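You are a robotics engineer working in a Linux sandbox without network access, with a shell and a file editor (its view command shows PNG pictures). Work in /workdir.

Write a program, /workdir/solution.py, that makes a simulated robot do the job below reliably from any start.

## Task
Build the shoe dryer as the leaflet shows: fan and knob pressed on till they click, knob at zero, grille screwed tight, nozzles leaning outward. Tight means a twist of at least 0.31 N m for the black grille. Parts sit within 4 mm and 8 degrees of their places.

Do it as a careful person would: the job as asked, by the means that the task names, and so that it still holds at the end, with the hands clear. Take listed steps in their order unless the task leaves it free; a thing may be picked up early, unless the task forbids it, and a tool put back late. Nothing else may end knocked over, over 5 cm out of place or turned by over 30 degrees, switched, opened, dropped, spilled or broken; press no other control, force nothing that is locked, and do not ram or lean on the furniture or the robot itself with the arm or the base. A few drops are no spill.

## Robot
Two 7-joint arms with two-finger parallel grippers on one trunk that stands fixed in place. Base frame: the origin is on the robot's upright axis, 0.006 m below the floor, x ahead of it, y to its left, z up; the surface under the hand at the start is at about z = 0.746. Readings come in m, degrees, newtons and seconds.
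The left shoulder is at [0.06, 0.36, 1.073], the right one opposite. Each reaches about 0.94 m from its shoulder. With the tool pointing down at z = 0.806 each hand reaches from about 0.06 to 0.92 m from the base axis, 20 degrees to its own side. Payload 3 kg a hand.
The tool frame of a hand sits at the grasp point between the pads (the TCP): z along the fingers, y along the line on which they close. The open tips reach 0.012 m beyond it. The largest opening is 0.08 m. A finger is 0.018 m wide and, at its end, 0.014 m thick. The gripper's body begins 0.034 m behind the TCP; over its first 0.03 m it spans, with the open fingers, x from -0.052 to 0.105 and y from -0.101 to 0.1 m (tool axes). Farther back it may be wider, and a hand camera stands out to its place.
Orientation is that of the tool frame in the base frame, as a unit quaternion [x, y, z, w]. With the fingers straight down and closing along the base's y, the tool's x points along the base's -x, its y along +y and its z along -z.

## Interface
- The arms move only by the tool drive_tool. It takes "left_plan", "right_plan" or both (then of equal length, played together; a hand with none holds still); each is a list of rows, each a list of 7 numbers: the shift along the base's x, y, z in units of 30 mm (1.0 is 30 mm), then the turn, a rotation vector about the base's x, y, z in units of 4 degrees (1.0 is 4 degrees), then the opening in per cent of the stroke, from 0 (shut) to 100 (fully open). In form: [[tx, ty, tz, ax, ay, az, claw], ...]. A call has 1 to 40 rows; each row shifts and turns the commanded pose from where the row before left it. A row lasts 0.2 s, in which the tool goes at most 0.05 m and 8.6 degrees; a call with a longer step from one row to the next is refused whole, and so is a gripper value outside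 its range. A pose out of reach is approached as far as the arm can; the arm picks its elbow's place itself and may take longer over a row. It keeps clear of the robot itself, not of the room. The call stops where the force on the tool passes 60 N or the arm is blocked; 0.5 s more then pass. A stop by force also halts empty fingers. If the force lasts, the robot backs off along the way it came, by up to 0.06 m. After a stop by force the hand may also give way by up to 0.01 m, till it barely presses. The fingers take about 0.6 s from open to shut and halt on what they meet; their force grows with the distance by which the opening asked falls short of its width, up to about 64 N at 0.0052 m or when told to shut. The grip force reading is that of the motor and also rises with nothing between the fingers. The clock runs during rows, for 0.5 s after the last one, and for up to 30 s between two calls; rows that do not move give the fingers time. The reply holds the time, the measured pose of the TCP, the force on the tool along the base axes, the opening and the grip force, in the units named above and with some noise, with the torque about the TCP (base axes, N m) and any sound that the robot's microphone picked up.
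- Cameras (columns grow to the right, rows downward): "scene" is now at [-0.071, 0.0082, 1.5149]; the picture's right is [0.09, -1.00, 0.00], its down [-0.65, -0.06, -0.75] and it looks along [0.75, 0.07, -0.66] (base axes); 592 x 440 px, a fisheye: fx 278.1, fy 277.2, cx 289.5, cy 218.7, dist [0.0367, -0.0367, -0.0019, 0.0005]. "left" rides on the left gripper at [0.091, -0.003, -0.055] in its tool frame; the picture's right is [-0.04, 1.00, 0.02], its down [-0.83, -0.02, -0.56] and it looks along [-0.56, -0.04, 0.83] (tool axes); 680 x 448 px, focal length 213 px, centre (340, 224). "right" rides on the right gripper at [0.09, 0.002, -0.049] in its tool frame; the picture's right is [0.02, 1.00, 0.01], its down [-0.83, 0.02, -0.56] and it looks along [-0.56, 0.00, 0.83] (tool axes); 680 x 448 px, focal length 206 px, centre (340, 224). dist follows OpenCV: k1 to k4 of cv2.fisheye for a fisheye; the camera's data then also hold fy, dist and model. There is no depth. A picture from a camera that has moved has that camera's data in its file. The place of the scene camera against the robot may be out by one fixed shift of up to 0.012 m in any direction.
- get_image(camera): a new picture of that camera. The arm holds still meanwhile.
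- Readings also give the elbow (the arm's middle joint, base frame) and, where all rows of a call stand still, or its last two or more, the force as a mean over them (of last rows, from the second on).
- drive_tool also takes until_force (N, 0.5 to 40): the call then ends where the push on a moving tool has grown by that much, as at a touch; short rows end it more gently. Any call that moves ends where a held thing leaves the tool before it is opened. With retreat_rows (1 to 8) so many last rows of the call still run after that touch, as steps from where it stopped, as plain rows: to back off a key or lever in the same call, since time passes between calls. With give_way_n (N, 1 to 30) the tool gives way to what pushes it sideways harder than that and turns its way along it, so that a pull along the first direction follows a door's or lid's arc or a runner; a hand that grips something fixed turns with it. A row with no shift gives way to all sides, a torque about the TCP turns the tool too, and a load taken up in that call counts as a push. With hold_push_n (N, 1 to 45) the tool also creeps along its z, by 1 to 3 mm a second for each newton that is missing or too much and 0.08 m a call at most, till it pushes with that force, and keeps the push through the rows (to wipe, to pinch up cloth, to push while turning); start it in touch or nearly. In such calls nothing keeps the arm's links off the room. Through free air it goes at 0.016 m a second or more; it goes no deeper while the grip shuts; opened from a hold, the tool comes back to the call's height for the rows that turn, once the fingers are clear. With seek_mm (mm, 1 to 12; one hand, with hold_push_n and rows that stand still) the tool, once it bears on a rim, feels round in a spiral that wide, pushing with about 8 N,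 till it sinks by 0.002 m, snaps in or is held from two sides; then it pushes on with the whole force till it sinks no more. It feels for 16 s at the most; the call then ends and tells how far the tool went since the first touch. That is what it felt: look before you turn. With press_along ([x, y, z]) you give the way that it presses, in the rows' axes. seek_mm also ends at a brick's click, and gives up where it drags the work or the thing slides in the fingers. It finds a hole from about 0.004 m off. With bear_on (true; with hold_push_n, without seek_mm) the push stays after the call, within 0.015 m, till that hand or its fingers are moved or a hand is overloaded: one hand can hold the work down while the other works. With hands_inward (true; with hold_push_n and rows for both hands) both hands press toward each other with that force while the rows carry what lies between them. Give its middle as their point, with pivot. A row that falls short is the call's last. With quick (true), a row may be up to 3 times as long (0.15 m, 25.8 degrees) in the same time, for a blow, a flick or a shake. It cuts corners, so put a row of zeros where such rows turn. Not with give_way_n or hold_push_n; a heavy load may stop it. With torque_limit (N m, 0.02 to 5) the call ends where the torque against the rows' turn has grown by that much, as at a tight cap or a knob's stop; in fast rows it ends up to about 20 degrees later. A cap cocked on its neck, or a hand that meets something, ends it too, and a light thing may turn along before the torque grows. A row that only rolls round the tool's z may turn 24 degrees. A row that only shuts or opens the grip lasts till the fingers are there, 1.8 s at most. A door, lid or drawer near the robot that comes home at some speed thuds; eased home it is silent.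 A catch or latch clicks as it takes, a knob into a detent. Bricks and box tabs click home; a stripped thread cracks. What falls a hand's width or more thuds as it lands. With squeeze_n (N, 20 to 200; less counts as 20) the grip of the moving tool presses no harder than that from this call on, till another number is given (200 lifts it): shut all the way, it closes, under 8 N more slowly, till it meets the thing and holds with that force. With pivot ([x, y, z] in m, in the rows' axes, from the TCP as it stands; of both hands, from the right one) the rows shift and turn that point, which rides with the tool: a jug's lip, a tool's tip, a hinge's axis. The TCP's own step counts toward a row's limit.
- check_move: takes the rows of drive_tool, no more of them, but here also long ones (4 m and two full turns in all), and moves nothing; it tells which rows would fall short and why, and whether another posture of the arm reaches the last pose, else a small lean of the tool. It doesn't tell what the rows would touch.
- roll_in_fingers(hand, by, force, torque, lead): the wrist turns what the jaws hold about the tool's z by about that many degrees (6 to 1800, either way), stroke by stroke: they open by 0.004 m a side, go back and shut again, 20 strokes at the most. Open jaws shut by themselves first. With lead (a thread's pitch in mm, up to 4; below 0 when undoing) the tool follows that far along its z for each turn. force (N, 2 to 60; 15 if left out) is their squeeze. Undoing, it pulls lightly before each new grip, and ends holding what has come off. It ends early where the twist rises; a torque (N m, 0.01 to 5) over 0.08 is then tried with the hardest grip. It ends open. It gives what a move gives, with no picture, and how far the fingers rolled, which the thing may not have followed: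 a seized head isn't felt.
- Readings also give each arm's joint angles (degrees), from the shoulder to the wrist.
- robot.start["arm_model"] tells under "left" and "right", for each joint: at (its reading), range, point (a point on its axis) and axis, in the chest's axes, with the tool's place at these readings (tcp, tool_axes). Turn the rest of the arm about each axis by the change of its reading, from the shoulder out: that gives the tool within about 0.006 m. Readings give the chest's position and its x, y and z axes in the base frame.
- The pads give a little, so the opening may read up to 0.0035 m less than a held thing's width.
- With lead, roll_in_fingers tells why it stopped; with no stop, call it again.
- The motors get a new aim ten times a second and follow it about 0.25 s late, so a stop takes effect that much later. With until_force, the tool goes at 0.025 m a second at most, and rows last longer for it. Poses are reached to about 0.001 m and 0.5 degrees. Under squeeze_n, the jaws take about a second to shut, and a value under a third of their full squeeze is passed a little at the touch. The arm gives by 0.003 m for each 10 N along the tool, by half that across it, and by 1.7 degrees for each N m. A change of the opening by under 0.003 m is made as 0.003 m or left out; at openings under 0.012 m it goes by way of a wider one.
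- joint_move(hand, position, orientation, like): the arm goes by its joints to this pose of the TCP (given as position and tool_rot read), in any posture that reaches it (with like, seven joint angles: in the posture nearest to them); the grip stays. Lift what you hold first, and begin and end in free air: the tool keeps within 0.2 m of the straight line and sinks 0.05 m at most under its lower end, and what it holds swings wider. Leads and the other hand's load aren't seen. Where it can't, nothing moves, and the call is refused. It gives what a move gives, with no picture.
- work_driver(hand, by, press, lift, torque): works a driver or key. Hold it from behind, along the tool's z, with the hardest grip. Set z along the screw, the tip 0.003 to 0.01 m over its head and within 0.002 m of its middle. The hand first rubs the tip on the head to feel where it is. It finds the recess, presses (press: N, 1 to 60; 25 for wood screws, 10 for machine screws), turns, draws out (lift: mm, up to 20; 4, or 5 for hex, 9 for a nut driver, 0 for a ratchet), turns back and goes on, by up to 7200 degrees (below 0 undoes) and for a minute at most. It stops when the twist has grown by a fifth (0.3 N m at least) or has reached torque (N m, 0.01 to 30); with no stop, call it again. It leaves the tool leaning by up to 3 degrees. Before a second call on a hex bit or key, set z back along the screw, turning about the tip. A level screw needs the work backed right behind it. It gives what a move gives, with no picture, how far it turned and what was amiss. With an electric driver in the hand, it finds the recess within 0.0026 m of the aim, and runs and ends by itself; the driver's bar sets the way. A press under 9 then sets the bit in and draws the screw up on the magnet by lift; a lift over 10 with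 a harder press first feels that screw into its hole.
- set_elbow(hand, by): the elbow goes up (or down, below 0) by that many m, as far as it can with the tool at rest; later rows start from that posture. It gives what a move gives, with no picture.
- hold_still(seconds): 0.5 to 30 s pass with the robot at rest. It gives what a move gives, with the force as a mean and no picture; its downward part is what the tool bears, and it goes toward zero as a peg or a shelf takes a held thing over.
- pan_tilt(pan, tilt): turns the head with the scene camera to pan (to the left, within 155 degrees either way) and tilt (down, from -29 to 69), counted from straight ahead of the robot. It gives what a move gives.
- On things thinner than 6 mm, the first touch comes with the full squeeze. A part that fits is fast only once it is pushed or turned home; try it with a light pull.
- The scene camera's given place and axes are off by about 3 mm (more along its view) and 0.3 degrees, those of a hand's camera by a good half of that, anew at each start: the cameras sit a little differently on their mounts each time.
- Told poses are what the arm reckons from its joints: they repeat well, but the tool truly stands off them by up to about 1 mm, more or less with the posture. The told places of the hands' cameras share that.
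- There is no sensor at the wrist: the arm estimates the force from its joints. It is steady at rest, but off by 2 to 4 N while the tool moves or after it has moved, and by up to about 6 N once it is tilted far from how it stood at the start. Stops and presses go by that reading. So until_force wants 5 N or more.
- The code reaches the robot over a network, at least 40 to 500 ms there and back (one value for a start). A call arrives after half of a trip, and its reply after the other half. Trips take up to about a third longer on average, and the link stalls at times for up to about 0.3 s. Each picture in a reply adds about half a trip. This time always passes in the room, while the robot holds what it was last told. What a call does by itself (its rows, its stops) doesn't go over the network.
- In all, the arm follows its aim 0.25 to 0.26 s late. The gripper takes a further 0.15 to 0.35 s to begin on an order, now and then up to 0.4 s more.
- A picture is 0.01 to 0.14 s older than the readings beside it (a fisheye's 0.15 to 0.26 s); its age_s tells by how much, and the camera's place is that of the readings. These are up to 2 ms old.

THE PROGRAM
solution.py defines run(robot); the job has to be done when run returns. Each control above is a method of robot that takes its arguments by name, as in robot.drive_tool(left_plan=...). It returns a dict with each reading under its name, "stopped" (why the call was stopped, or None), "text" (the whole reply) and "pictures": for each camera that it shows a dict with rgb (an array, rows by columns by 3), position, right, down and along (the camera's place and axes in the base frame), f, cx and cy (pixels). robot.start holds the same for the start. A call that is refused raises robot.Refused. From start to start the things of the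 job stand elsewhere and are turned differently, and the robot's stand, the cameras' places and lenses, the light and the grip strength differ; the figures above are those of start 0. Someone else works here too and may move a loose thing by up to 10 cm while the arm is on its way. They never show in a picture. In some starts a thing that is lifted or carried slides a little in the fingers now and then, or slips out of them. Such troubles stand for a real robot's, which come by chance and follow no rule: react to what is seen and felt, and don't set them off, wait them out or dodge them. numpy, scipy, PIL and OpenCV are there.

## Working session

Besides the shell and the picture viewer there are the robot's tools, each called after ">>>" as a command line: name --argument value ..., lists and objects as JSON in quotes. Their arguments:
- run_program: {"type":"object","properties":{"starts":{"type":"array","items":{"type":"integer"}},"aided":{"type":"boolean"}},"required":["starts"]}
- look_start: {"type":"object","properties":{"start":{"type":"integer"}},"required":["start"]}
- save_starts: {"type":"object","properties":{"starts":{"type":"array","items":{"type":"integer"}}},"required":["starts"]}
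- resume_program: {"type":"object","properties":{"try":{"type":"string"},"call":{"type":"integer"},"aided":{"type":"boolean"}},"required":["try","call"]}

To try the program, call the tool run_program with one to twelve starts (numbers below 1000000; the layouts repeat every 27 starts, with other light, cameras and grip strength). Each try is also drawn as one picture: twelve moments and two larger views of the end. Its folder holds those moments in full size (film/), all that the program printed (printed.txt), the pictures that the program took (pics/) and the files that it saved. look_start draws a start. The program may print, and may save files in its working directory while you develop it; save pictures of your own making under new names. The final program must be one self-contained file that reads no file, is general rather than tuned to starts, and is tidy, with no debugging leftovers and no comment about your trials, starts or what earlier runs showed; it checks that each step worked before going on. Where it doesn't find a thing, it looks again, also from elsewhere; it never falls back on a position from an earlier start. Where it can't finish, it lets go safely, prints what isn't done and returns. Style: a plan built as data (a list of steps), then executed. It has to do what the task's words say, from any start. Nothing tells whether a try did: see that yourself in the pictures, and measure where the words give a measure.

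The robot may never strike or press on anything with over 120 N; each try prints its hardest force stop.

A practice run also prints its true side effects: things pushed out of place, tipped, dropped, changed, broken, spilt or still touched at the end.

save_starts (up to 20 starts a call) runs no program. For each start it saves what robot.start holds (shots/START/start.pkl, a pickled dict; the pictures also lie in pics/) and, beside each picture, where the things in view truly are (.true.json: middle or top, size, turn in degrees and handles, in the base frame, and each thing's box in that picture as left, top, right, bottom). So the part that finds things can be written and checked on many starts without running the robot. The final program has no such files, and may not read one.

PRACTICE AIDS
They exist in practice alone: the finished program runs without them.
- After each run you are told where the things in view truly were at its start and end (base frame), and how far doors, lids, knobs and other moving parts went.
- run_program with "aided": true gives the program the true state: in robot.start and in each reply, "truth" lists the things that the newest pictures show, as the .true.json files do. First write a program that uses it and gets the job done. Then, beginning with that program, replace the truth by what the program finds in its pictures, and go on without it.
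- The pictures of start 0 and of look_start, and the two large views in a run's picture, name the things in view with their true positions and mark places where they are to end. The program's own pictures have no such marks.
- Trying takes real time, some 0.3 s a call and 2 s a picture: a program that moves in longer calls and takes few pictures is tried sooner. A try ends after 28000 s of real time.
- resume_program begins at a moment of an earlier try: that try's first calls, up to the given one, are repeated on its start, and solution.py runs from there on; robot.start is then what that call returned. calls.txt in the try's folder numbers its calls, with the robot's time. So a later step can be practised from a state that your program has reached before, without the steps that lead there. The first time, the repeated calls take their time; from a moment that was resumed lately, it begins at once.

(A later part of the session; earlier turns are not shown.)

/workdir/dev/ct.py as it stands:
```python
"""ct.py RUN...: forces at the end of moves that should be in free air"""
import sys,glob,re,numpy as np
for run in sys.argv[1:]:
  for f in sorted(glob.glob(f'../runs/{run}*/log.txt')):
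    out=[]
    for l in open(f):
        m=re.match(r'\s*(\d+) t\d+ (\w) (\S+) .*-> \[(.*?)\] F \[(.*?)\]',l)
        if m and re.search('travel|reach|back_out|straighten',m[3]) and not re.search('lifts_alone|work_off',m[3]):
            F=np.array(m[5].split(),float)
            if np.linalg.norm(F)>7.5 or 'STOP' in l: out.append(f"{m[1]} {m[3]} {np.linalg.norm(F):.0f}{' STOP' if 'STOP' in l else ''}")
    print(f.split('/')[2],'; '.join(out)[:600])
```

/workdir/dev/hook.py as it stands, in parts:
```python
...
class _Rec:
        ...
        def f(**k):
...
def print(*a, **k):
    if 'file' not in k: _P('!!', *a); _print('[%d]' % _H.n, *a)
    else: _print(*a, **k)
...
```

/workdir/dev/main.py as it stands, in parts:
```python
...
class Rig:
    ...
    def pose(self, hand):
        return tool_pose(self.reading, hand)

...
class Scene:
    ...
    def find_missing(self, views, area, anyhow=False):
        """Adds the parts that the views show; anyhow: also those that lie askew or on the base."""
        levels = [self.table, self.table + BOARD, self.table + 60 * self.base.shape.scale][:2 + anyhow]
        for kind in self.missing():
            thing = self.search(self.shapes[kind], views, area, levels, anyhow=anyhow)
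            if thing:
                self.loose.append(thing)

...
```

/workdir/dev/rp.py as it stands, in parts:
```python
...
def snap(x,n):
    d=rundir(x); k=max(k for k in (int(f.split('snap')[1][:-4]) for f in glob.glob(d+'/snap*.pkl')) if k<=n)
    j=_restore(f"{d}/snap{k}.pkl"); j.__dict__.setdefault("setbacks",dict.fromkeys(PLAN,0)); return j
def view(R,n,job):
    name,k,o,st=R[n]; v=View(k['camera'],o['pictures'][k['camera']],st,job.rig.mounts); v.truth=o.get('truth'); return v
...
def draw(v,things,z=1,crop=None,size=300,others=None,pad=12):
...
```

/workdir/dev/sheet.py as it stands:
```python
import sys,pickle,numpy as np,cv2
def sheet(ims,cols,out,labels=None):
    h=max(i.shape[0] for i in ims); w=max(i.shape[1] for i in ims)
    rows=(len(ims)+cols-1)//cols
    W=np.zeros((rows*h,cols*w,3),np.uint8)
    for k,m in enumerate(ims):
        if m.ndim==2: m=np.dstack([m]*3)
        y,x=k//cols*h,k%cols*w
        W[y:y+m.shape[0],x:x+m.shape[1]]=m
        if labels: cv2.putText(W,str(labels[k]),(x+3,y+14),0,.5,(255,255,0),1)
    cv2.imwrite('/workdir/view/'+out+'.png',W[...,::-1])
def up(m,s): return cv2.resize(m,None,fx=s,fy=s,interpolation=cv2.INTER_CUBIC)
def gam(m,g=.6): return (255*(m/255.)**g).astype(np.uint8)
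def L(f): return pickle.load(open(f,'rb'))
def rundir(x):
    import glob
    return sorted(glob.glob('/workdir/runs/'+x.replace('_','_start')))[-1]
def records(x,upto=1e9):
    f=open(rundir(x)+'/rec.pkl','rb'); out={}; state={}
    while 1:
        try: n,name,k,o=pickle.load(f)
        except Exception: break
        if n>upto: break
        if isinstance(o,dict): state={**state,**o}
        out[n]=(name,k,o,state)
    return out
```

```bash
cd /workdir/dev; python3 ct.py 049 | awk 'NF>1'; grep -h "60 N\|passes\|blocked" ../runs/049_start10[45]/log.txt | cut -c1-260; grep "ROUTE\|SURVEY" ../runs/049_start105/log.txt | cut -c1-150; cat > t10.py <<'E'
from rp import *
x='049_105'
ks=sorted(int(f.split('snap')[1][:-4]) for f in glob.glob(rundir(x)+'/snap*.pkl')); print(ks)
R=records(x,372); ns=[n for n in range(358,372) if R[n][0]=='get_image']; j=snap(x,371); sc=j.scene
vs=[view(R,n,j) for n in ns]; sc.find_missing(vs,((700,1100),(50,450)),True)
part=sc.loose[-1]; print(part.pose,part.top-sc.table,sc.leaflet.pose[:3,3])
sheet([draw(v,[part,sc.leaflet]) for v in vs[:2]],2,'a',ns)
E
python3 t10.py
```

```text
049_start89 145 take_hold/reach/drive 9
  478 t772 L insert/lower/drive  7 [ -0.1  -0.1 -33.7] until_force=6 -> [717.2 395.1 946.4] F [-0.2 -0.4  0.3] Tz 0.12 w26.8 E17 stops so far: 1, the hardest at 60 N stopped in row 4 (left hand): the force on the tool passed its limit at 60 N (the readings are
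  479 t789 L insert/push  3 [0. 0. 0.] hold_push_n=5.2 seek_mm=4 -> [718.4 395.9 946.7] F [-0.8 -4.1  4.8] Tz 0.01 w26.8 E16 the left tool went since the first touch: [0.0011, 0.0011, 0.0002] stops so far: 1, the hardest at 60 N
  480 t790 L insert/bear  1 [-0.2 -0.2  2. ] -> [718.1 396.  946.7] F [-0.8 -1.6 -1.4] Tz -0.02 w26.8 E16 stops so far: 1, the hardest at 60 N
  481 t792 L insert/drive  2 [0.  0.  7.8] until_force=8 -> [717.8 396.4 953.7] F [ 2.3 -4.1 -1. ] Tz 0.04 w26.8 E15 stops so far: 1, the hardest at 60 N
  483 t793 L insert/reach/drive  1 [-1.5 -1.8  0.3] -> [716.5 394.7 953.9] F [ 0.7 -4.5 -0.8] Tz -0.01 w26.8 E16 stops so far: 1, the hardest at 60 N
  484 t794 L insert/lower/drive  7 [  0.   -0.1 -33.5] until_force=6 -> [716.8 394.9 946.4] F [-0.3 -3.4 -1.8] Tz -0.02 w26.8 E15 stops so far: 1, the hardest at 60 N stopped in row 4 (left hand): the force on the tool changed by as much as was asked; the comm
  485 t812 L insert/push  3 [0. 0. 0.] hold_push_n=7.2 seek_mm=4 -> [721.  393.8 946.6] F [-6.7 -2.7  5. ] Tz 0.14 w26.8 E13 the left tool went since the first touch: [0.0041, -0.0014, 0.0002] stops so far: 1, the hardest at 60 N
  486 t812 L insert/bear  1 [-0.6  0.1  1.5] -> [720.6 393.4 946.6] F [-4.9 -3.3  2.5] Tz 0.11 w26.8 E14 stops so far: 1, the hardest at 60 N
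  487 t814 L insert/bear  1 [-0.4  0.1  0.9] -> [720.5 393.3 946.6] F [-4.3 -3.   1.6] Tz 0.1 w26.8 E14 stops so far: 1, the hardest at 60 N
  488 t814 L insert/bear  1 [-0.4  0.1  0.6] -> [720.3 393.8 946.5] F [-3.3 -3.7  0.2] Tz 0.11 w26.8 E14 stops so far: 1, the hardest at 60 N
  489 t816 L insert/drive  2 [0.1 0.3 7.5] until_force=8 -> [720.8 393.7 952.2] F [-3.4 -2.7 -3.5] Tz 0.01 w26.8 E13 stops so far: 1, the hardest at 60 N
  491 t817 L insert/reach/drive  1 [-3.4  0.7  2.4] -> [716.9 394.3 955. ] F [-2.1 -3.9 -1.7] Tz 0.02 w26.8 E14 stops so far: 1, the hardest at 60 N
  492 t818 L insert/reach/drive  1 [ 0.1  0.  -0.1] -> [717.  394.2 955.2] F [-3.  -2.5 -1.1] Tz 0.1 w26.8 E13 stops so far: 1, the hardest at 60 N
  493 t819 L insert/reach/drive  1 [ 0.1  0.  -0.2] -> [718.3 393.8 955.6] F [-3.  -2.3 -1.5] Tz -0.16 w26.8 E13 stops so far: 1, the hardest at 60 N
  494 t820 L insert/lower/drive  7 [ -0.2   0.1 -33.9] until_force=6 -> [717.9 394.  946.2] F [-2.3 -3.4 -0.5] Tz 0.03 w26.8 E14 stops so far: 1, the hardest at 60 N stopped in row 4 (left hand): the force on the tool changed by as much as was asked; the comma
  495 t837 L insert/push  3 [0. 0. 0.] hold_push_n=6.5 seek_mm=4 -> [716.4 396.2 946.5] F [-0.6 -7.   5.5] Tz 0.05 w26.8 E11 the left tool went since the first touch: [-0.0016, 0.0024, 0.0004] stops so far: 1, the hardest at 60 N
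  496 t838 L insert/bear  1 [ 0.2 -0.4  1.8] -> [716.8 396.3 946.5] F [ 0.2 -8.   0.8] Tz -0.05 w26.8 E11 stops so far: 1, the hardest at 60 N
  497 t839 L insert/bear  1 [ 0.3 -0.5  0.6] -> [716.8 396.  946.4] F [-0.6 -7.2  1.3] Tz -0.06 w26.8 E11 stops so far: 1, the hardest at 60 N
  498 t840 L insert/bear  1 [ 0.2 -0.4  0.7] -> [716.8 396.  946.4] F [-0.7 -6.8 -0.2] Tz -0.07 w26.8 E11 stops so far: 1, the hardest at 60 N
  499 t841 L insert/drive  2 [-0.1  0.3  7.6] until_force=8 -> [716.7 395.8 952.1] F [ 0.1 -6.3 -2.1] Tz -0.04 w26.8 E10 stops so far: 1, the hardest at 60 N
  500 t842 L carry/travel/drive  1 [ 0.   0.  22.8] -> [716.8 398.7 975.6] F [ 0.8 -0.9 -0.7] Tz -0.01 w26.8 E11 stops so far: 1, the hardest at 60 N
  501 t844 L carry/travel/drive  3 [-82.  -72.5   9.7] -> [634.7 326.3 986.1] F [ 1.3  0.3 -1.2] Tz 0.07 w26.8 E5 stops so far: 1, the hardest at 60 N
  502 t845 L carry/travel/drive  3 [-100.5  -48.3  -12.9] -> [534.1 278.  972.9] F [ 1.6  0.2 -1.6] Tz 0.02 w26.8 E1 stops so far: 1, the hardest at 60 N
  503 t846 L carry/travel/drive  4 [-111.9  -23.2  -70.6] -> [422.5 255.4 902.5] F [ 1.5 -1.3  0.7] Tz 0.14 w26.8 E1 stops so far: 1, the hardest at 60 N
  504 t847 L travel/reach/drive  1 [-0.  -0.2 -3.1] -> [422.5 254.  900.1] F [ 0.4 -1.8 -1.4] Tz 0.14 w26.8 E1 stops so far: 1, the hardest at 60 N
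  505 t849 L let_go/lower/drive  9 [ -0.    0.2 -40.3] until_force=6 -> [422.6 254.4 887.1] F [-0.1  0.4 -1.5] Tz 0.08 w26.8 E1 stops so far: 1, the hardest at 60 N stopped in row 5 (left hand): the force on the tool changed by as much as was asked; the comman
  506 t850 L release/lift_off/grip  1 [0. 0. 0.] -> [422.5 254.5 887. ] F [ 0.1  0.3 -2.1] Tz 0.09 w36.9 E1 stops so far: 1, the hardest at 60 N
  507 t852 L lift_off/back_out/drive  5 [ 0.5  1.1 53.3] -> [422.6 255.7 941. ] F [ 0.9 -1.  -0.8] Tz -0.02 w36.9 E2 stops so far: 1, the hardest at 60 N
  508 t854 L fly/travel/drive  4 [ 20.1 116.1  50.8] -> [443.  372.5 991.8] F [ 0.6  0.8 -1.3] Tz 0.04 w36.9 E13 stops so far: 1, the hardest at 60 N
  509 t856 L fly/travel/drive  4 [-27.5 128.5  51.7] -> [ 416.1  499.1 1043. ] F [ 1.3 -1.2 -1.4] Tz 0.07 w36.9 E36 stops so far: 1, the hardest at 60 N
  510 t857 L fly/travel/drive  4 [-75.7 106.6  46.9] -> [ 340.5  605.9 1089. ] F [ 1.8 -0.3 -1.7] Tz 0.05 w36.9 E67 stops so far: 1, the hardest at 60 N
  511 t860 L withdraw/park/straighten joint 1 [0 0 0] hand=left position=[0.34, 0.60666581366981, 1.09] orientation=[0.0, 1.0, 0.0, 6.123233995736766e-17] like=[41.37841701911276, -32.03977400164081, 0.0, 147.05754696079836, 0.0, 64.98222704084245, 41.37841701
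  512 t862 L fly/travel/drive  4 [127.2 -17.7  -4.6] -> [ 467.1  589.5 1086.1] F [ 0.6 -1.8 -2. ] Tz 0.04 w80.0 E214 stops so far: 1, the hardest at 60 N
  513 t864 L fly/travel/raise_elbow set_e 1 [0 0 0] hand=left by=0.06979180610078083 -> [ 467.2  588.5 1085.4] F [ 2.2 -0.1 -1.2] Tz 0.13 w80.0 E64 stops so far: 1, the hardest at 60 N
  514 t865 L fly/travel/drive  4 [125.6 -55.5 -32.6] -> [ 593.   532.8 1053.1] F [ 1.6 -1.1 -0.6] Tz 0.0 w80.0 E11 stops so far: 1, the hardest at 60 N
  515 t867 L fly/travel/drive  4 [105.8 -93.5 -60.6] -> [697.8 439.4 992.6] F [-0.8 -0.4 -0.7] Tz -0.01 w80.0 E46 stops so far: 1, the hardest at 60 N
  517 t870 L fly/travel/drive  10 [-31.8 -52.   -4.8] -> [666.4 387.3 987.4] F [ 2.6 -1.3  0. ] Tz 0.13 w80.0 E53 stops so far: 1, the hardest at 60 N
  519 t873 L fly/travel/drive  10 [ 42.2 -49.   23.2] -> [ 708.7  338.3 1011. ] F [ 2.1  0.9 -3.4] Tz 0.18 w80.0 E116 stops so far: 1, the hardest at 60 N
  520 t875 L fly/travel/raise_elbow set_e 1 [0 0 0] hand=left by=0.027822768750133946 -> [ 708.5  339.1 1010. ] F [ 1.8 -0.1 -2.5] Tz 0.12 w80.0 E54 stops so far: 1, the hardest at 60 N
  522 t878 L approach/travel/drive  5 [-82.1 -43.5 -12.7] -> [626.4 295.  997.8] F [-0.5 -0.5 -1.3] Tz 0.13 w37.0 E24 stops so far: 1, the hardest at 60 N
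  523 t880 L approach/travel/drive  6 [-103.6  -31.3  -23.6] -> [522.1 264.3 973.7] F [-0.2  0.  -1.5] Tz 0.12 w37.0 E9 stops so far: 1, the hardest at 60 N
  524 t882 L approach/travel/drive  5 [-99.5 -11.2 -30.1] -> [423.1 252.2 944.2] F [ 0.5 -0.6 -1.4] Tz -0.1 w37.0 E36 stops so far: 1, the hardest at 60 N
  525 t882 L travel/reach/drive  1 [ 0.   0.1 -3.9] -> [423.4 252.6 940.6] F [ 0.6 -0.1 -1.2] Tz 0.18 w37.0 E35 stops so far: 1, the hardest at 60 N
  527 t884 L approach/reach/drive  1 [ -3.1  -1.3 -17.1] -> [420.1 251.5 923.3] F [0.1 0.  0.8] Tz 0.01 w37.0 E31 stops so far: 1, the hardest at 60 N
  528 t886 L approach/lower/drive  8 [  0.3   0.4 -35.8] until_force=6 -> [421.3 251.8 887.9] F [1.5 0.3 2.1] Tz 0.21 w37.0 E17 stops so far: 1, the hardest at 60 N
  530 t887 L take_hold/reach/drive  1 [-3.2 -1.4 -0. ] -> [417.5 250.1 888.2] F [-0.5 -1.6  1.5] Tz 0.0 w37.0 E18 stops so far: 1, the hardest at 60 N
  532 t890 L take_hold/close_on/grip  1 [0. 0. 0.] -> [417.1 249.3 888.1] F [-0.7 -1.6  2.7] Tz 0.04 w27.5 E18 stops so far: 1, the hardest at 60 N
  534 t892 L lifts_alone/reach/drive  3 [-0.2 -0.7 17.3] -> [417.  249.6 904.9] F [ 0.5 -1.4 -1.6] Tz 0.08 w27.5 E23 stops so far: 1, the hardest at 60 N
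  537 t896 L carry/travel/drive  4 [114.2  23.4  62.9] -> [520.4 270.  959.7] F [ 0.3  0.1 -2.4] Tz 0.03 w0.0 E7 heard: thud stops so far: 1, the hardest at 60 N stopped in row 4 (left hand): the held thing left the tool; the commanded pose is now the measured
  539 t900 L fly/travel/drive  4 [-20.8 140.7  55.7] -> [ 500.   409.9 1014.9] F [ 0.8 -1.7  0. ] Tz 0.07 w0.0 E44 stops so far: 1, the hardest at 60 N
  540 t901 L fly/travel/drive  4 [-65.4 116.7  42.9] -> [ 434.4  526.9 1058.1] F [ 1.6 -1.3 -1.5] Tz 0.05 w0.0 E95 stops so far: 1, the hardest at 60 N
  541 t902 L fly/travel/raise_elbow set_e 1 [0 0 0] hand=left by=0.01369648147230555 -> [ 434.9  526.5 1057.2] F [1.1 1.4 0.1] Tz 0.05 w0.0 E50 stops so far: 1, the hardest at 60 N
  542 t904 L fly/travel/drive  4 [-94.3  79.5  31.8] -> [ 340.1  606.3 1090.1] F [ 1.4 -1.1 -0.6] Tz -0.06 w0.0 E90 stops so far: 1, the hardest at 60 N
  543 t905 L fly/travel/raise_elbow set_e 1 [0 0 0] hand=left by=0.011469707860850576 -> [ 340.8  605.8 1089.7] F [ 0.6 -0.2 -1.3] Tz 0.04 w0.0 E56 stops so far: 1, the hardest at 60 N
  544 t908 L withdraw/park/straighten joint 1 [0 0 0] hand=left position=[0.34, 0.60666581366981, 1.09] orientation=[0.0, 1.0, 0.0, 6.123233995736766e-17] like=[41.37841701911276, -32.03977400164081, 0.0, 147.05754696079836, 0.0, 64.98222704084245, 41.37841701
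  545 t910 L fly/travel/drive  7 [ 119.7 -107.6  -27.8] -> [ 459.6  498.  1062.5] F [ 0.1 -0.1 -0.2] Tz 0.09 w79.8 E244 stops so far: 1, the hardest at 60 N
  546 t912 L fly/travel/raise_elbow set_e 1 [0 0 0] hand=left by=0.08816587296917305 -> [ 459.6  498.7 1062.1] F [ 0.5 -0.7 -1.2] Tz 0.03 w79.8 E65 stops so far: 1, the hardest at 60 N
  547 t914 L fly/travel/drive  7 [  74.7 -173.5  -47.2] -> [ 534.3  325.  1015.4] F [-1.3 -1.2 -1. ] Tz 0.07 w79.8 E21 stops so far: 1, the hardest at 60 N
  549 t918 L fly/travel/drive  10 [-54.7 -30.7 -39.7] -> [479.4 295.1 975.6] F [ 2.3  0.5 -1.7] Tz 0.16 w79.8 E19 stops so far: 1, the hardest at 60 N
  551 t920 L fly/travel/drive  5 [  1.3 -35.2  13.4] -> [481.  259.7 988.7] F [ 1.2 -0.6 -0.3] Tz 0.04 w79.8 E5 stops so far: 1, the hardest at 60 N
  552 t921 L fly/travel/drive  5 [  2.9 -26.6  13. ] -> [ 484.2  232.9 1001.7] F [ 0.4 -0.5 -1.3] Tz 0.09 w79.8 E22 stops so far: 1, the hardest at 60 N
  554 t925 L approach/travel/drive  5 [  3.8  97.2 -92.8] -> [487.4 330.1 908.8] F [ 0.2 -1.3 -1.1] Tz 0.0 w46.7 E1 stops so far: 1, the hardest at 60 N
  555 t927 L approach/travel/drive  5 [ -3.3  87.6 -38.2] -> [484.2 417.7 871.1] F [ 0.  -1.8 -1.1] Tz -0.12 w46.7 E5 stops so far: 1, the hardest at 60 N
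  556 t928 L travel/reach/drive  2 [  0.1  -0.  -58. ] -> [483.7 417.7 812.5] F [ 1.1  0.1 -1.1] Tz -0.09 w46.7 E7 stops so far: 1, the hardest at 60 N
  558 t930 L approach/reach/drive  1 [  0.7   0.4 -17.4] -> [485.2 417.8 795.8] F [-0.1 -0.3 -1. ] Tz 0.0 w46.7 E7 stops so far: 1, the hardest at 60 N
  559 t931 L approach/lower/drive  6 [ -0.1   0.1 -27.3] until_force=6 -> [484.6 417.9 767.3] F [-0.6 -0.3 -0.7] Tz 0.09 w46.7 E7 stops so far: 1, the hardest at 60 N
  562 t935 L take_hold/close_on/grip  1 [0. 0. 0.] -> [484.7 417.8 767.5] F [-0.4 -0.3 -0.3] Tz 0.09 w37.5 E7 stops so far: 1, the hardest at 60 N
  564 t937 L lifts_alone/reach/drive  3 [-0.1 -0.1 16.7] -> [484.6 417.8 784.3] F [ 0.9  0.2 -3.2] Tz -0.11 w37.5 E7 stops so far: 1, the hardest at 60 N
  567 t940 L carry/travel/drive  3 [ 0.   0.1 52.5] -> [484.8 417.9 836.6] F [ 0.9 -1.1 -2.3] Tz -0.14 w37.4 E6 stops so far: 1, the hardest at 60 N
  568 t942 L carry/travel/drive  3 [-55.5  28.  -40.4] -> [429.6 446.7 796.4] F [-0.4  0.2 -1.5] Tz 0.05 w37.5 E13 stops so far: 1, the hardest at 60 N
  569 t943 L carry/travel/drive  2 [-66.5  28.2  -1.7] -> [363.3 474.7 795. ] F [ 0.6 -1.6 -1.6] Tz -0.06 w37.5 E19 stops so far: 1, the hardest at 60 N
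  571 t944 L set_down/reach/drive  1 [ -0.2  -0.1 -11.4] -> [362.4 474.3 783.3] F [-1.5 -1.  -3.4] Tz 0.12 w37.5 E20 stops so far: 1, the hardest at 60 N
  572 t946 L set_down/lower/drive  5 [  0.1  -0.  -22. ] until_force=6 -> [363.2 474.  768.4] F [-1.4 -0.9 -1.7] Tz 0.09 w37.5 E22 stops so far: 1, the hardest at 60 N stopped in row 5 (left hand): the force on the tool changed by as much as was asked; the com
  573 t947 L release/lift_off/grip  1 [0. 0. 0.] -> [363.2 474.  768.4] F [-1.2 -0.9 -1.7] Tz 0.09 w47.5 E22 stops so far: 1, the hardest at 60 N
  574 t949 L lift_off/back_out/drive  4 [-0.8  0.5 42.8] -> [361.8 474.8 810.4] F [-0.3 -1.2 -2.1] Tz -0.13 w47.5 E17 stops so far: 1, the hardest at 60 N
  576 t954 L fly/travel/drive  6 [ -0.4   0.2 129.8] -> [360.8 474.4 940.7] F [ 0.2 -0.9 -2.9] Tz -0.16 w47.5 E7 stops so far: 1, the hardest at 60 N
  577 t955 L fly/travel/drive  3 [16.7 78.7 18.2] -> [378.8 553.3 958.6] F [-0.8 -0.4 -1.8] Tz 0.03 w47.5 E15 stops so far: 1, the hardest at 60 N
  578 t957 L fly/travel/drive  4 [-38.4  53.3 131.1] -> [ 339.3  606.4 1089.9] F [ 0.6 -1.5 -1.7] Tz 0.06 w47.5 E42 stops so far: 1, the hardest at 60 N
  579 t959 L approach/park/straighten joint 1 [0 0 0] hand=left position=[0.34, 0.60666581366981, 1.09] orientation=[0.0, 1.0, 0.0, 6.123233995736766e-17] like=[41.37841701911276, -32.03977400164081, 0.0, 147.05754696079836, 0.0, 64.98222704084245, 41.37841701
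  580 t961 R approach/travel/drive  5 [100.2 126.   28.8] -> [ 441.  -182.9 1118.3] F [-0.2  0.8 -0.1] Tz -0.1 w46.6 E19 stops so far: 1, the hardest at 60 N
  581 t963 R approach/travel/drive  6 [ 54.1 198.  -35.5] -> [ 493.5   15.2 1083.8] F [ 0.4 -1.8 -0.5] Tz -0.08 w46.6 E4 stops so far: 1, the hardest at 60 N
  582 t965 R approach/travel/drive  7 [ -48.5  212.1 -108.6] -> [445.8 226.5 975. ] F [0.4 0.5 0.3] Tz 0.02 w46.6 E43 stops so far: 1, the hardest at 60 N
  583 t967 R approach/travel/drive  7 [-141.   144.1 -150. ] -> [305.2 369.9 824.7] F [ 0.3 -1.2 -0.4] Tz -0.04 w46.6 E46 stops so far: 1, the hardest at 60 N
  584 t968 R travel/reach/drive  1 [ -0.1   0.2 -12.8] -> [304.8 370.4 812. ] F [-0.6  0.9 -0.7] Tz -0.04 w46.6 E47 stops so far: 1, the hardest at 60 N
  586 t969 R approach/reach/drive  1 [  0.3   0.2 -17.4] -> [304.7 370.8 795.3] F [ 0.6  0.1 -0.9] Tz -0.04 w46.6 E46 stops so far: 1, the hardest at 60 N
  587 t971 R approach/lower/drive  6 [  0.1   0.  -26. ] until_force=6 -> [304.9 370.8 768.5] F [-1.   0.8 -0.5] Tz -0.08 w46.6 E45 stops so far: 1, the hardest at 60 N
  590 t975 R take_hold/close_on/grip  1 [0. 0. 0.] -> [304.9 370.7 768.5] F [-0.9  0.8 -0.5] Tz -0.1 w36.9 E45 stops so far: 1, the hardest at 60 N
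  592 t977 R lifts_alone/reach/drive  3 [-0.1 -0.1 16.8] -> [305.  371.  786.2] F [ 0.5  0.6 -0.5] Tz -0.12 w36.9 E45 stops so far: 1, the hardest at 60 N
  595 t981 R carry/travel/drive  5 [ 108.8 -114.    77.8] -> [412.8 257.6 863.6] F [-1.2  2.3 -0.9] Tz -0.03 w36.9 E80 stops so far: 1, the hardest at 60 N
  596 t982 R carry/travel/raise_elbow set_e 1 [0 0 0] hand=right by=0.014613789774522047 -> [413.7 257.1 863.5] F [-0.9  2.9 -2.3] Tz -0.02 w36.9 E51 stops so far: 1, the hardest at 60 N
< truncated lines 92-524 >
...ardest at 60 N
  449 t695 L fly/travel/drive  4 [149.7 -52.4  -5.6] -> [ 637.1  564.  1114.7] F [-1.6  0.6 -1. ] Tz 0.17 w79.6 E33 stops so far: 1, the hardest at 60 N
  450 t697 L fly/travel/drive  5 [ 126.2 -103.7  -37.7] -> [ 763.   460.4 1077.4] F [-0.1  1.3 -1. ] Tz 0.07 w79.6 E48 stops so far: 1, the hardest at 60 N
  451 t698 L fly/travel/drive  5 [  78.4 -144.4  -65.6] -> [ 840.7  315.3 1012.3] F [-0.5  1.5 -0.4] Tz 0.02 w79.6 E31 stops so far: 1, the hardest at 60 N
  453 t701 L fly/travel/drive  10 [ 35.4 -62.3 -33.9] -> [876.6 253.  978. ] F [ 0.1  0.2 -1.5] Tz 0.16 w79.6 E45 stops so far: 1, the hardest at 60 N
  455 t704 L fly/travel/drive  10 [-51.5 -38.7  20.2] -> [824.4 214.3 997.7] F [-1.2  1.1 -1.4] Tz 0.11 w79.6 E63 stops so far: 1, the hardest at 60 N
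  457 t712 L fly/travel/drive  5 [-48.6 168.6  73. ] -> [ 776.   383.3 1070.9] F [-0.1  0.4 -1. ] Tz 0.08 w79.6 E103 stops so far: 1, the hardest at 60 N
  458 t713 L fly/travel/raise_elbow set_e 1 [0 0 0] hand=left by=0.03355023060561643 -> [ 776.1  383.1 1071.3] F [-1.1  2.  -2.2] Tz 0.25 w79.6 E45 stops so far: 1, the hardest at 60 N
  459 t715 L fly/travel/drive  5 [-119.8  143.9   44.1] -> [ 655.6  527.1 1115.5] F [-1.2  1.5 -0.4] Tz 0.09 w79.6 E32 stops so far: 1, the hardest at 60 N
  460 t717 L fly/travel/drive  5 [-158.1   79.3    7.8] -> [ 499.2  606.5 1123. ] F [-1.7  0.4 -0.9] Tz 0.16 w79.6 E41 stops so far: 1, the hardest at 60 N
  461 t720 L fly/travel/drive  5 [-158.4   12.6  -28.7] -> [ 340.   619.1 1094.3] F [-0.6 -0.1 -1.6] Tz 0.15 w79.6 E111 stops so far: 1, the hardest at 60 N
  462 t721 L fly/travel/raise_elbow set_e 1 [0 0 0] hand=left by=0.01710478374596323 -> [ 340.1  618.7 1094. ] F [ 0.  -0.3 -2.1] Tz 0.17 w79.6 E54 stops so far: 1, the hardest at 60 N
  463 t724 L withdraw/park/straighten joint 1 [0 0 0] hand=left position=[0.34, 0.6189886125166397, 1.09] orientation=[0.0, 1.0, 0.0, 6.123233995736766e-17] like=[42.76756961953302, -30.415470202397188, 0.0, 145.82929014705812, 0.0, 64.58618005533907, 42.76756
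  464 t726 L fly/travel/drive  4 [139.   -3.7  29.6] -> [ 478.9  615.7 1120.2] F [-1.8  0.4 -1.2] Tz 0.18 w79.6 E196 stops so far: 1, the hardest at 60 N
  465 t727 L fly/travel/raise_elbow set_e 1 [0 0 0] hand=left by=0.061178111392153366 -> [ 479.2  615.  1119.8] F [ 0.9  0.7 -1.6] Tz 0.15 w79.6 E54 stops so far: 1, the hardest at 60 N
  466 t729 L fly/travel/drive  5 [153.9 -55.8  -7.4] -> [ 633.4  559.  1112.2] F [-0.3 -0.3 -2.1] Tz 0.04 w79.6 E32 stops so far: 1, the hardest at 60 N
  467 t730 L fly/travel/drive  4 [ 117.3 -100.   -38.7] -> [ 750.   459.7 1073.8] F [ 0.   0.3 -1.6] Tz 0.09 w79.6 E43 stops so far: 1, the hardest at 60 N
  468 t732 L fly/travel/drive  5 [  71.8 -137.   -65. ] -> [ 822.1  322.3 1008.1] F [-1.5  0.6 -1.7] Tz 0.21 w79.6 E23 stops so far: 1, the hardest at 60 N
  470 t735 L fly/travel/drive  10 [ 55.5 -45.5 -18.3] -> [877.8 277.  990.5] F [ 0.6  0.7 -1.1] Tz 0.08 w79.6 E37 stops so far: 1, the hardest at 60 N
  472 t738 L fly/travel/drive  10 [-29.6 -54.9  -3.9] -> [847.6 222.  986.6] F [-0.3  0.4 -1.3] Tz 0.24 w79.6 E64 stops so far: 1, the hardest at 60 N
  474 t745 L fly/travel/drive  6 [-55.  170.3  77.2] -> [ 793.   391.9 1063.5] F [-0.4 -0.8 -0.7] Tz 0.02 w79.6 E100 stops so far: 1, the hardest at 60 N
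  475 t747 L fly/travel/raise_elbow set_e 1 [0 0 0] hand=left by=0.030128244230485053 -> [ 792.7  392.2 1064.6] F [-0.8  1.4 -0.7] Tz 0.08 w79.6 E47 stops so far: 1, the hardest at 60 N
  476 t749 L fly/travel/drive  5 [-126.8  143.    47.4] -> [ 667.1  534.9 1111.5] F [-0.1  0.9 -0.9] Tz 0.1 w79.6 E36 stops so far: 1, the hardest at 60 N
  477 t751 L fly/travel/drive  5 [-164.3   76.     9.9] -> [ 501.9  610.5 1120.6] F [-0.2 -0.3 -0.9] Tz 0.2 w79.6 E44 stops so far: 1, the hardest at 60 N
  478 t752 L fly/travel/drive  5 [-162.1    8.   -26.8] -> [ 340.3  618.2 1094.5] F [-0.9  0.5 -1.2] Tz 0.1 w79.6 E133 stops so far: 1, the hardest at 60 N
  479 t754 L fly/travel/raise_elbow set_e 1 [0 0 0] hand=left by=0.023854490337910192 -> [ 340.7  618.1 1094.3] F [-0.2 -0.3 -1.2] Tz 0.1 w79.6 E69 stops so far: 1, the hardest at 60 N
  480 t757 L withdraw/park/straighten joint 1 [0 0 0] hand=left position=[0.34, 0.6189886125166397, 1.09] orientation=[0.0, 1.0, 0.0, 6.123233995736766e-17] like=[42.76756961953302, -30.415470202397188, 0.0, 145.82929014705812, 0.0, 64.58618005533907, 42.76756
  481 t760 L fly/travel/drive  4 [150.1   2.1  35.2] -> [ 488.5  622.2 1125.3] F [-0.9  0.2 -2.1] Tz 0.15 w79.6 E187 stops so far: 1, the hardest at 60 N
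  482 t761 L fly/travel/raise_elbow set_e 1 [0 0 0] hand=left by=0.05540356428236601 -> [ 488.6  622.  1124.9] F [ 0.1  1.1 -1.7] Tz 0.17 w79.6 E53 stops so far: 1, the hardest at 60 N
  483 t763 L fly/travel/drive  5 [166.3 -56.7  -7.6] -> [ 655.3  565.3 1118. ] F [ 0.   0.1 -1.7] Tz 0.0 w79.6 E43 stops so far: 1, the hardest at 60 N
  484 t765 L fly/travel/drive  5 [ 124.  -105.2  -42.8] -> [ 779.8  460.1 1075.2] F [-0.6 -1.3 -1.9] Tz -0.02 w79.6 E46 stops so far: 1, the hardest at 60 N
  485 t767 L fly/travel/drive  5 [  70.7 -144.4  -71. ] -> [ 850.2  315.5 1004.3] F [ 0.6  1.  -0.6] Tz 0.02 w79.6 E21 stops so far: 1, the hardest at 60 N
  487 t770 L fly/travel/drive  10 [ 20.1 -54.8   3.6] -> [ 870.7  260.7 1007.9] F [-0.4 -0.4 -0.3] Tz 0.12 w79.6 E50 stops so far: 1, the hardest at 60 N
  489 t773 L fly/travel/drive  10 [-52.7 -44.3  -9.9] -> [818.4 216.1 997.1] F [-1.4  1.5 -1.9] Tz 0.17 w79.6 E84 stops so far: 1, the hardest at 60 N
  490 t774 L fly/travel/raise_elbow set_e 1 [0 0 0] hand=left by=0.03086394900554251 -> [818.5 216.3 997.2] F [-0.7  0.3 -0.5] Tz 0.15 w79.6 E35 stops so far: 1, the hardest at 60 N
  492 t782 L fly/travel/drive  5 [-51.4 166.4  69.5] -> [ 766.9  381.5 1066.8] F [-0.5  0.1 -1.1] Tz 0.23 w79.6 E44 stops so far: 1, the hardest at 60 N
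  493 t783 L fly/travel/drive  5 [-119.5  142.2   42. ] -> [ 647.   524.2 1108.5] F [-1.3  1.8 -1.7] Tz 0.11 w79.6 E27 stops so far: 1, the hardest at 60 N
  494 t785 L fly/travel/drive  5 [-153.9   79.2    8.7] -> [ 493.8  603.3 1117.4] F [-0.9  1.8 -1.5] Tz 0.08 w79.6 E47 stops so far: 1, the hardest at 60 N
  495 t786 L fly/travel/drive  4 [-153.3   15.3  -23.6] -> [ 341.   618.8 1093.6] F [-0.1 -0.1 -0.7] Tz 0.01 w79.6 E136 stops so far: 1, the hardest at 60 N
  496 t788 L fly/travel/raise_elbow set_e 1 [0 0 0] hand=left by=0.024967727948270978 -> [ 340.6  618.8 1093.7] F [-0.4  0.4 -0.9] Tz 0.12 w79.6 E55 stops so far: 1, the hardest at 60 N
  497 t791 L withdraw/park/straighten joint 1 [0 0 0] hand=left position=[0.34, 0.6189886125166397, 1.09] orientation=[0.0, 1.0, 0.0, 6.123233995736766e-17] like=[42.76756961953302, -30.415470202397188, 0.0, 145.82929014705812, 0.0, 64.58618005533907, 42.76756
  498 t793 L fly/travel/drive  4 [143.2  -5.3  25.7] -> [ 481.9  614.7 1115.5] F [-1.1  0.5 -0.1] Tz 0.2 w79.6 E197 stops so far: 1, the hardest at 60 N
  499 t795 L fly/travel/raise_elbow set_e 1 [0 0 0] hand=left by=0.06185980024762693 -> [ 481.6  614.8 1115.1] F [-0.3  0.6 -2. ] Tz 0.06 w79.6 E51 stops so far: 1, the hardest at 60 N
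  500 t796 L fly/travel/drive  4 [145.6 -53.8 -10.2] -> [ 628.1  560.6 1104.3] F [-0.6 -1.  -0.8] Tz 0.21 w79.6 E32 stops so far: 1, the hardest at 60 N
  501 t798 L fly/travel/drive  5 [ 121.3 -103.8  -43.6] -> [ 750.1  456.7 1062.2] F [-0.8 -0.1 -0.8] Tz 0.03 w79.6 E44 stops so far: 1, the hardest at 60 N
  502 t800 L fly/travel/drive  5 [  72.3 -142.7  -72. ] -> [822.3 314.  990.7] F [ 0.8  0.5 -1.7] Tz 0.08 w79.6 E26 stops so far: 1, the hardest at 60 N
  504 t803 L fly/travel/drive  10 [ 51.9 -33.9  22.5] -> [ 874.   279.6 1012.8] F [-1.7 -0.2 -0.9] Tz 0.21 w79.6 E38 stops so far: 1, the hardest at 60 N
  506 t807 L fly/travel/drive  10 [-28.6 -59.8 -10.2] -> [ 845.3  219.4 1001.7] F [-0.8 -0.1 -0.6] Tz 0.15 w79.6 E60 stops so far: 1, the hardest at 60 N
  508 t814 L fly/travel/drive  5 [-54.3 170.2  72.1] -> [ 790.9  390.1 1074.4] F [-1.1  0.  -1.9] Tz 0.16 w79.6 E100 stops so far: 1, the hardest at 60 N
  509 t815 L fly/travel/raise_elbow set_e 1 [0 0 0] hand=left by=0.03158018456307991 -> [ 791.   390.3 1074.5] F [-1.7  1.4 -1.3] Tz 0.12 w79.6 E35 stops so far: 1, the hardest at 60 N
  510 t818 L fly/travel/drive  5 [-126.   143.4   43. ] -> [ 666.5  532.6 1117.2] F [-1.3  0.3 -1.5] Tz 0.17 w79.6 E27 stops so far: 1, the hardest at 60 N
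  511 t819 L fly/travel/drive  5 [-163.7   77.     7. ] -> [ 501.8  609.6 1124.2] F [-0.6  0.  -2. ] Tz 0.16 w79.6 E34 stops so far: 1, the hardest at 60 N
  512 t821 L fly/travel/drive  5 [-161.8    8.9  -29.8] -> [ 340.8  617.9 1094. ] F [-0.3  0.6 -0.9] Tz 0.09 w79.6 E109 stops so far: 1, the hardest at 60 N
  513 t822 L fly/travel/raise_elbow set_e 1 [0 0 0] hand=left by=0.015974986826905478 -> [ 340.8  617.9 1094. ] F [ 0.6  0.  -0.9] Tz 0.11 w79.6 E67 stops so far: 1, the hardest at 60 N
  514 t825 L withdraw/park/straighten joint 1 [0 0 0] hand=left position=[0.34, 0.6189886125166397, 1.09] orientation=[0.0, 1.0, 0.0, 6.123233995736766e-17] like=[42.76756961953302, -30.415470202397188, 0.0, 145.82929014705812, 0.0, 64.58618005533907, 42.76756
  515 t827 L fly/travel/drive  5 [181.2 -19.3  18.4] -> [ 521.3  599.9 1108.5] F [-1.8  0.7 -0.9] Tz 0.22 w79.6 E185 stops so far: 1, the hardest at 60 N
  516 t829 L fly/travel/raise_elbow set_e 1 [0 0 0] hand=left by=0.056874645061773206 -> [ 521.1  599.4 1108.4] F [-0.8  0.4 -0.1] Tz 0.17 w79.6 E53 stops so far: 1, the hardest at 60 N
  517 t830 L fly/travel/drive  6 [ 184.7 -108.5  -39. ] -> [ 705.3  491.2 1069.1] F [ 0.1  1.1 -0.5] Tz 0.1 w79.6 E72 stops so far: 1, the hardest at 60 N
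  518 t832 L fly/travel/raise_elbow set_e 1 [0 0 0] hand=left by=0.012682334527591592 -> [ 705.8  492.  1069.8] F [ 0.6  1.1 -1.2] Tz 0.03 w79.6 E47 stops so far: 1, the hardest at 60 N
  519 t833 L fly/travel/drive  6 [ 108.5 -173.7  -85.9] -> [813.9 317.  983.6] F [ 0.8 -0.6 -1.7] Tz 0.11 w79.6 E31 stops so far: 1, the hardest at 60 N
  521 t836 L fly/travel/drive  10 [ 60.8 -47.9   8. ] -> [874.9 270.  990.9] F [-0.1  0.2 -0.5] Tz 0.24 w79.6 E44 stops so far: 1, the hardest at 60 N
  523 t839 L fly/travel/drive  10 [-42.5 -50.1  -1.5] -> [833.3 218.9 989.7] F [-1.1  0.8 -1.1] Tz 0.26 w79.6 E74 stops so far: 1, the hardest at 60 N
  524 t840 L fly/travel/raise_elbow set_e 1 [0 0 0] hand=left by=0.026151575533350752 -> [833.1 219.6 989.8] F [-0.5  1.  -1.4] Tz 0.09 w79.6 E35 stops so far: 1, the hardest at 60 N
  526 t848 L fly/travel/drive  6 [-57.5 175.9  76.6] -> [ 775.2  395.2 1066.5] F [ 0.4 -0.1 -0.9] Tz 0.16 w79.6 E48 stops so far: 1, the hardest at 60 N
  527 t850 L fly/travel/drive  6 [-132.   144.3   44.8] -> [ 643.   538.8 1110.9] F [ 0.9  1.5 -2.7] Tz 0.17 w79.6 E27 stops so far: 1, the hardest at 60 N
  528 t851 L fly/travel/drive  5 [-153.    69.9    7.3] -> [ 490.4  609.  1117.9] F [ 0.5  0.6 -0.2] Tz 0.12 w79.6 E50 stops so far: 1, the hardest at 60 N
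  529 t853 L fly/travel/drive  4 [-150.3    9.8  -24.3] -> [ 340.2  619.1 1094.2] F [-0.7  0.6 -1.1] Tz 0.08 w79.6 E135 stops so far: 1, the hardest at 60 N
  530 t854 L fly/travel/raise_elbow set_e 1 [0 0 0] hand=left by=0.02484257666240569 -> [ 340.4  619.1 1094.4] F [ 0.6  1.2 -0.3] Tz 0.01 w79.6 E57 stops so far: 1, the hardest at 60 N
  531 t857 L withdraw/park/straighten joint 1 [0 0 0] hand=left position=[0.34, 0.6189886125166397, 1.09] orientation=[0.0, 1.0, 0.0, 6.123233995736766e-17] like=[42.76756961953302, -30.415470202397188, 0.0, 145.82929014705812, 0.0, 64.58618005533907, 42.76756
  532 t859 L fly/travel/drive  4 [131.2  -2.9  30.3] -> [ 470.2  616.9 1120.1] F [-0.7  0.5 -1. ] Tz 0.23 w79.6 E199 stops so far: 1, the hardest at 60 N
  533 t861 L fly/travel/raise_elbow set_e 1 [0 0 0] hand=left by=0.0613756759478099 -> [ 469.6  616.4 1120.6] F [ 0.2  0.7 -0.1] Tz 0.25 w79.6 E53 stops so far: 1, the hardest at 60 N
  534 t862 L fly/travel/drive  4 [147.9 -49.9  -1.6] -> [ 618.4  566.6 1118.6] F [-0.6  1.3 -1.2] Tz 0.04 w79.6 E20 stops so far: 1, the hardest at 60 N
  535 t864 L fly/travel/drive  5 [ 126.9 -100.8  -32.3] -> [ 744.5  466.  1086.6] F [-0.6  0.4 -1.2] Tz 0.12 w79.6 E38 stops so far: 1, the hardest at 60 N
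  536 t866 L fly/travel/drive  5 [  81.6 -142.3  -60.1] -> [ 827.8  324.2 1026.4] F [-1.  -0.2 -1. ] Tz 0.13 w79.6 E26 stops so far: 1, the hardest at 60 N
  538 t869 L fly/travel/drive  10 [ 39.7 -61.8  -5.5] -> [ 867.5  262.4 1020.4] F [-0.7  0.6 -1.6] Tz 0.11 w79.6 E42 stops so far: 1, the hardest at 60 N
  540 t873 L fly/travel/drive  10 [-51.1 -47.  -13. ] -> [ 816.5  214.5 1007.9] F [-1.   0.8 -0.9] Tz 0.1 w79.6 E75 stops so far: 1, the hardest at 60 N
  541 t874 L fly/travel/raise_elbow set_e 1 [0 0 0] hand=left by=0.02425716556745533 -> [ 816.6  214.8 1008.1] F [-0.5  0.6 -1.8] Tz 0.22 w79.6 E38 stops so far: 1, the hardest at 60 N
  543 t880 L fly/travel/drive  5 [-51.6 166.7  66.6] -> [ 764.7  381.1 1075. ] F [-0.3  0.1 -1.2] Tz 0.18 w79.6 E48 stops so far: 1, the hardest at 60 N
  544 t882 L fly/travel/drive  5 [-118.9  142.2   38.6] -> [ 645.3  524.  1112.9] F [-0.2  0.7 -0.8] Tz 0.17 w79.6 E28 stops so far: 1, the hardest at 60 N
  545 t884 L fly/travel/drive  5 [-153.1   79.4    6.5] -> [ 492.   603.1 1120. ] F [-1.3  1.8 -1.4] Tz 0.1 w79.6 E51 stops so far: 1, the hardest at 60 N
  546 t885 L fly/travel/drive  4 [-152.4   15.8  -25.6] -> [ 340.3  618.1 1094.3] F [-0.2  0.3  0. ] Tz 0.14 w79.6 E146 stops so far: 1, the hardest at 60 N
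  547 t887 L fly/travel/raise_elbow set_e 1 [0 0 0] hand=left by=0.029415594765403057 -> [ 340.4  618.  1093.5] F [ 0.5 -0.7  0.1] Tz 0.12 w79.6 E53 stops so far: 1, the hardest at 60 N
  548 t890 L withdraw/park/straighten joint 1 [0 0 0] hand=left position=[0.34, 0.6189886125166397, 1.09] orientation=[0.0, 1.0, 0.0, 6.123233995736766e-17] like=[42.76756961953302, -30.415470202397188, 0.0, 145.82929014705812, 0.0, 64.58618005533907, 42.76756
  SURVEY scale 0.9721 table 748.0 [-2.8  1.8 -2.2 -0.3  0.1  0.1] [ 1.8  1.  -1.4 -0.  -0.1  0.1] []
  ROUTE fan [638.7  64.4 769.8] pick left g76 lean0 insert left g76 lean0
  ROUTE filter [505.9 683.2 764.5] pick left g32 lean0 insert left g32 lean0
  ROUTE grille [516.5 494.6 772.8] pick left g24 lean0 insert left g24 lean0
  ROUTE knob [574.  583.9 765.1] pick left g126 lean10 insert left g126 lean10
  ROUTE cartridge [627.2 -45.8 781.2] pick left g202 lean0 insert left g202 lean0
  ROUTE cartridge [866.8 -32.4 780.4] pick right g253 lean30 set_down right g253 lean30
  ROUTE cartridge [400.6 258.8 772.3] pick left g95 lean10 insert left g95 lean10
  ROUTE long duct [828.3  57.7 825.5] pick left g17 lean10 insert left g17 lean10
[0, 116, 139, 198, 245, 267, 332, 357, 371, 389, 406, 423, 440, 456, 473, 491, 507, 525]
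[[  0.99   0.     0.14 938.  ]
 [  0.14  -0.    -0.99 320.68]
 [ -0.     1.    -0.   761.47]
 [  0.     0.     0.     1.  ]] 27.06734729299683 [830.42 531.44 751.29]
```

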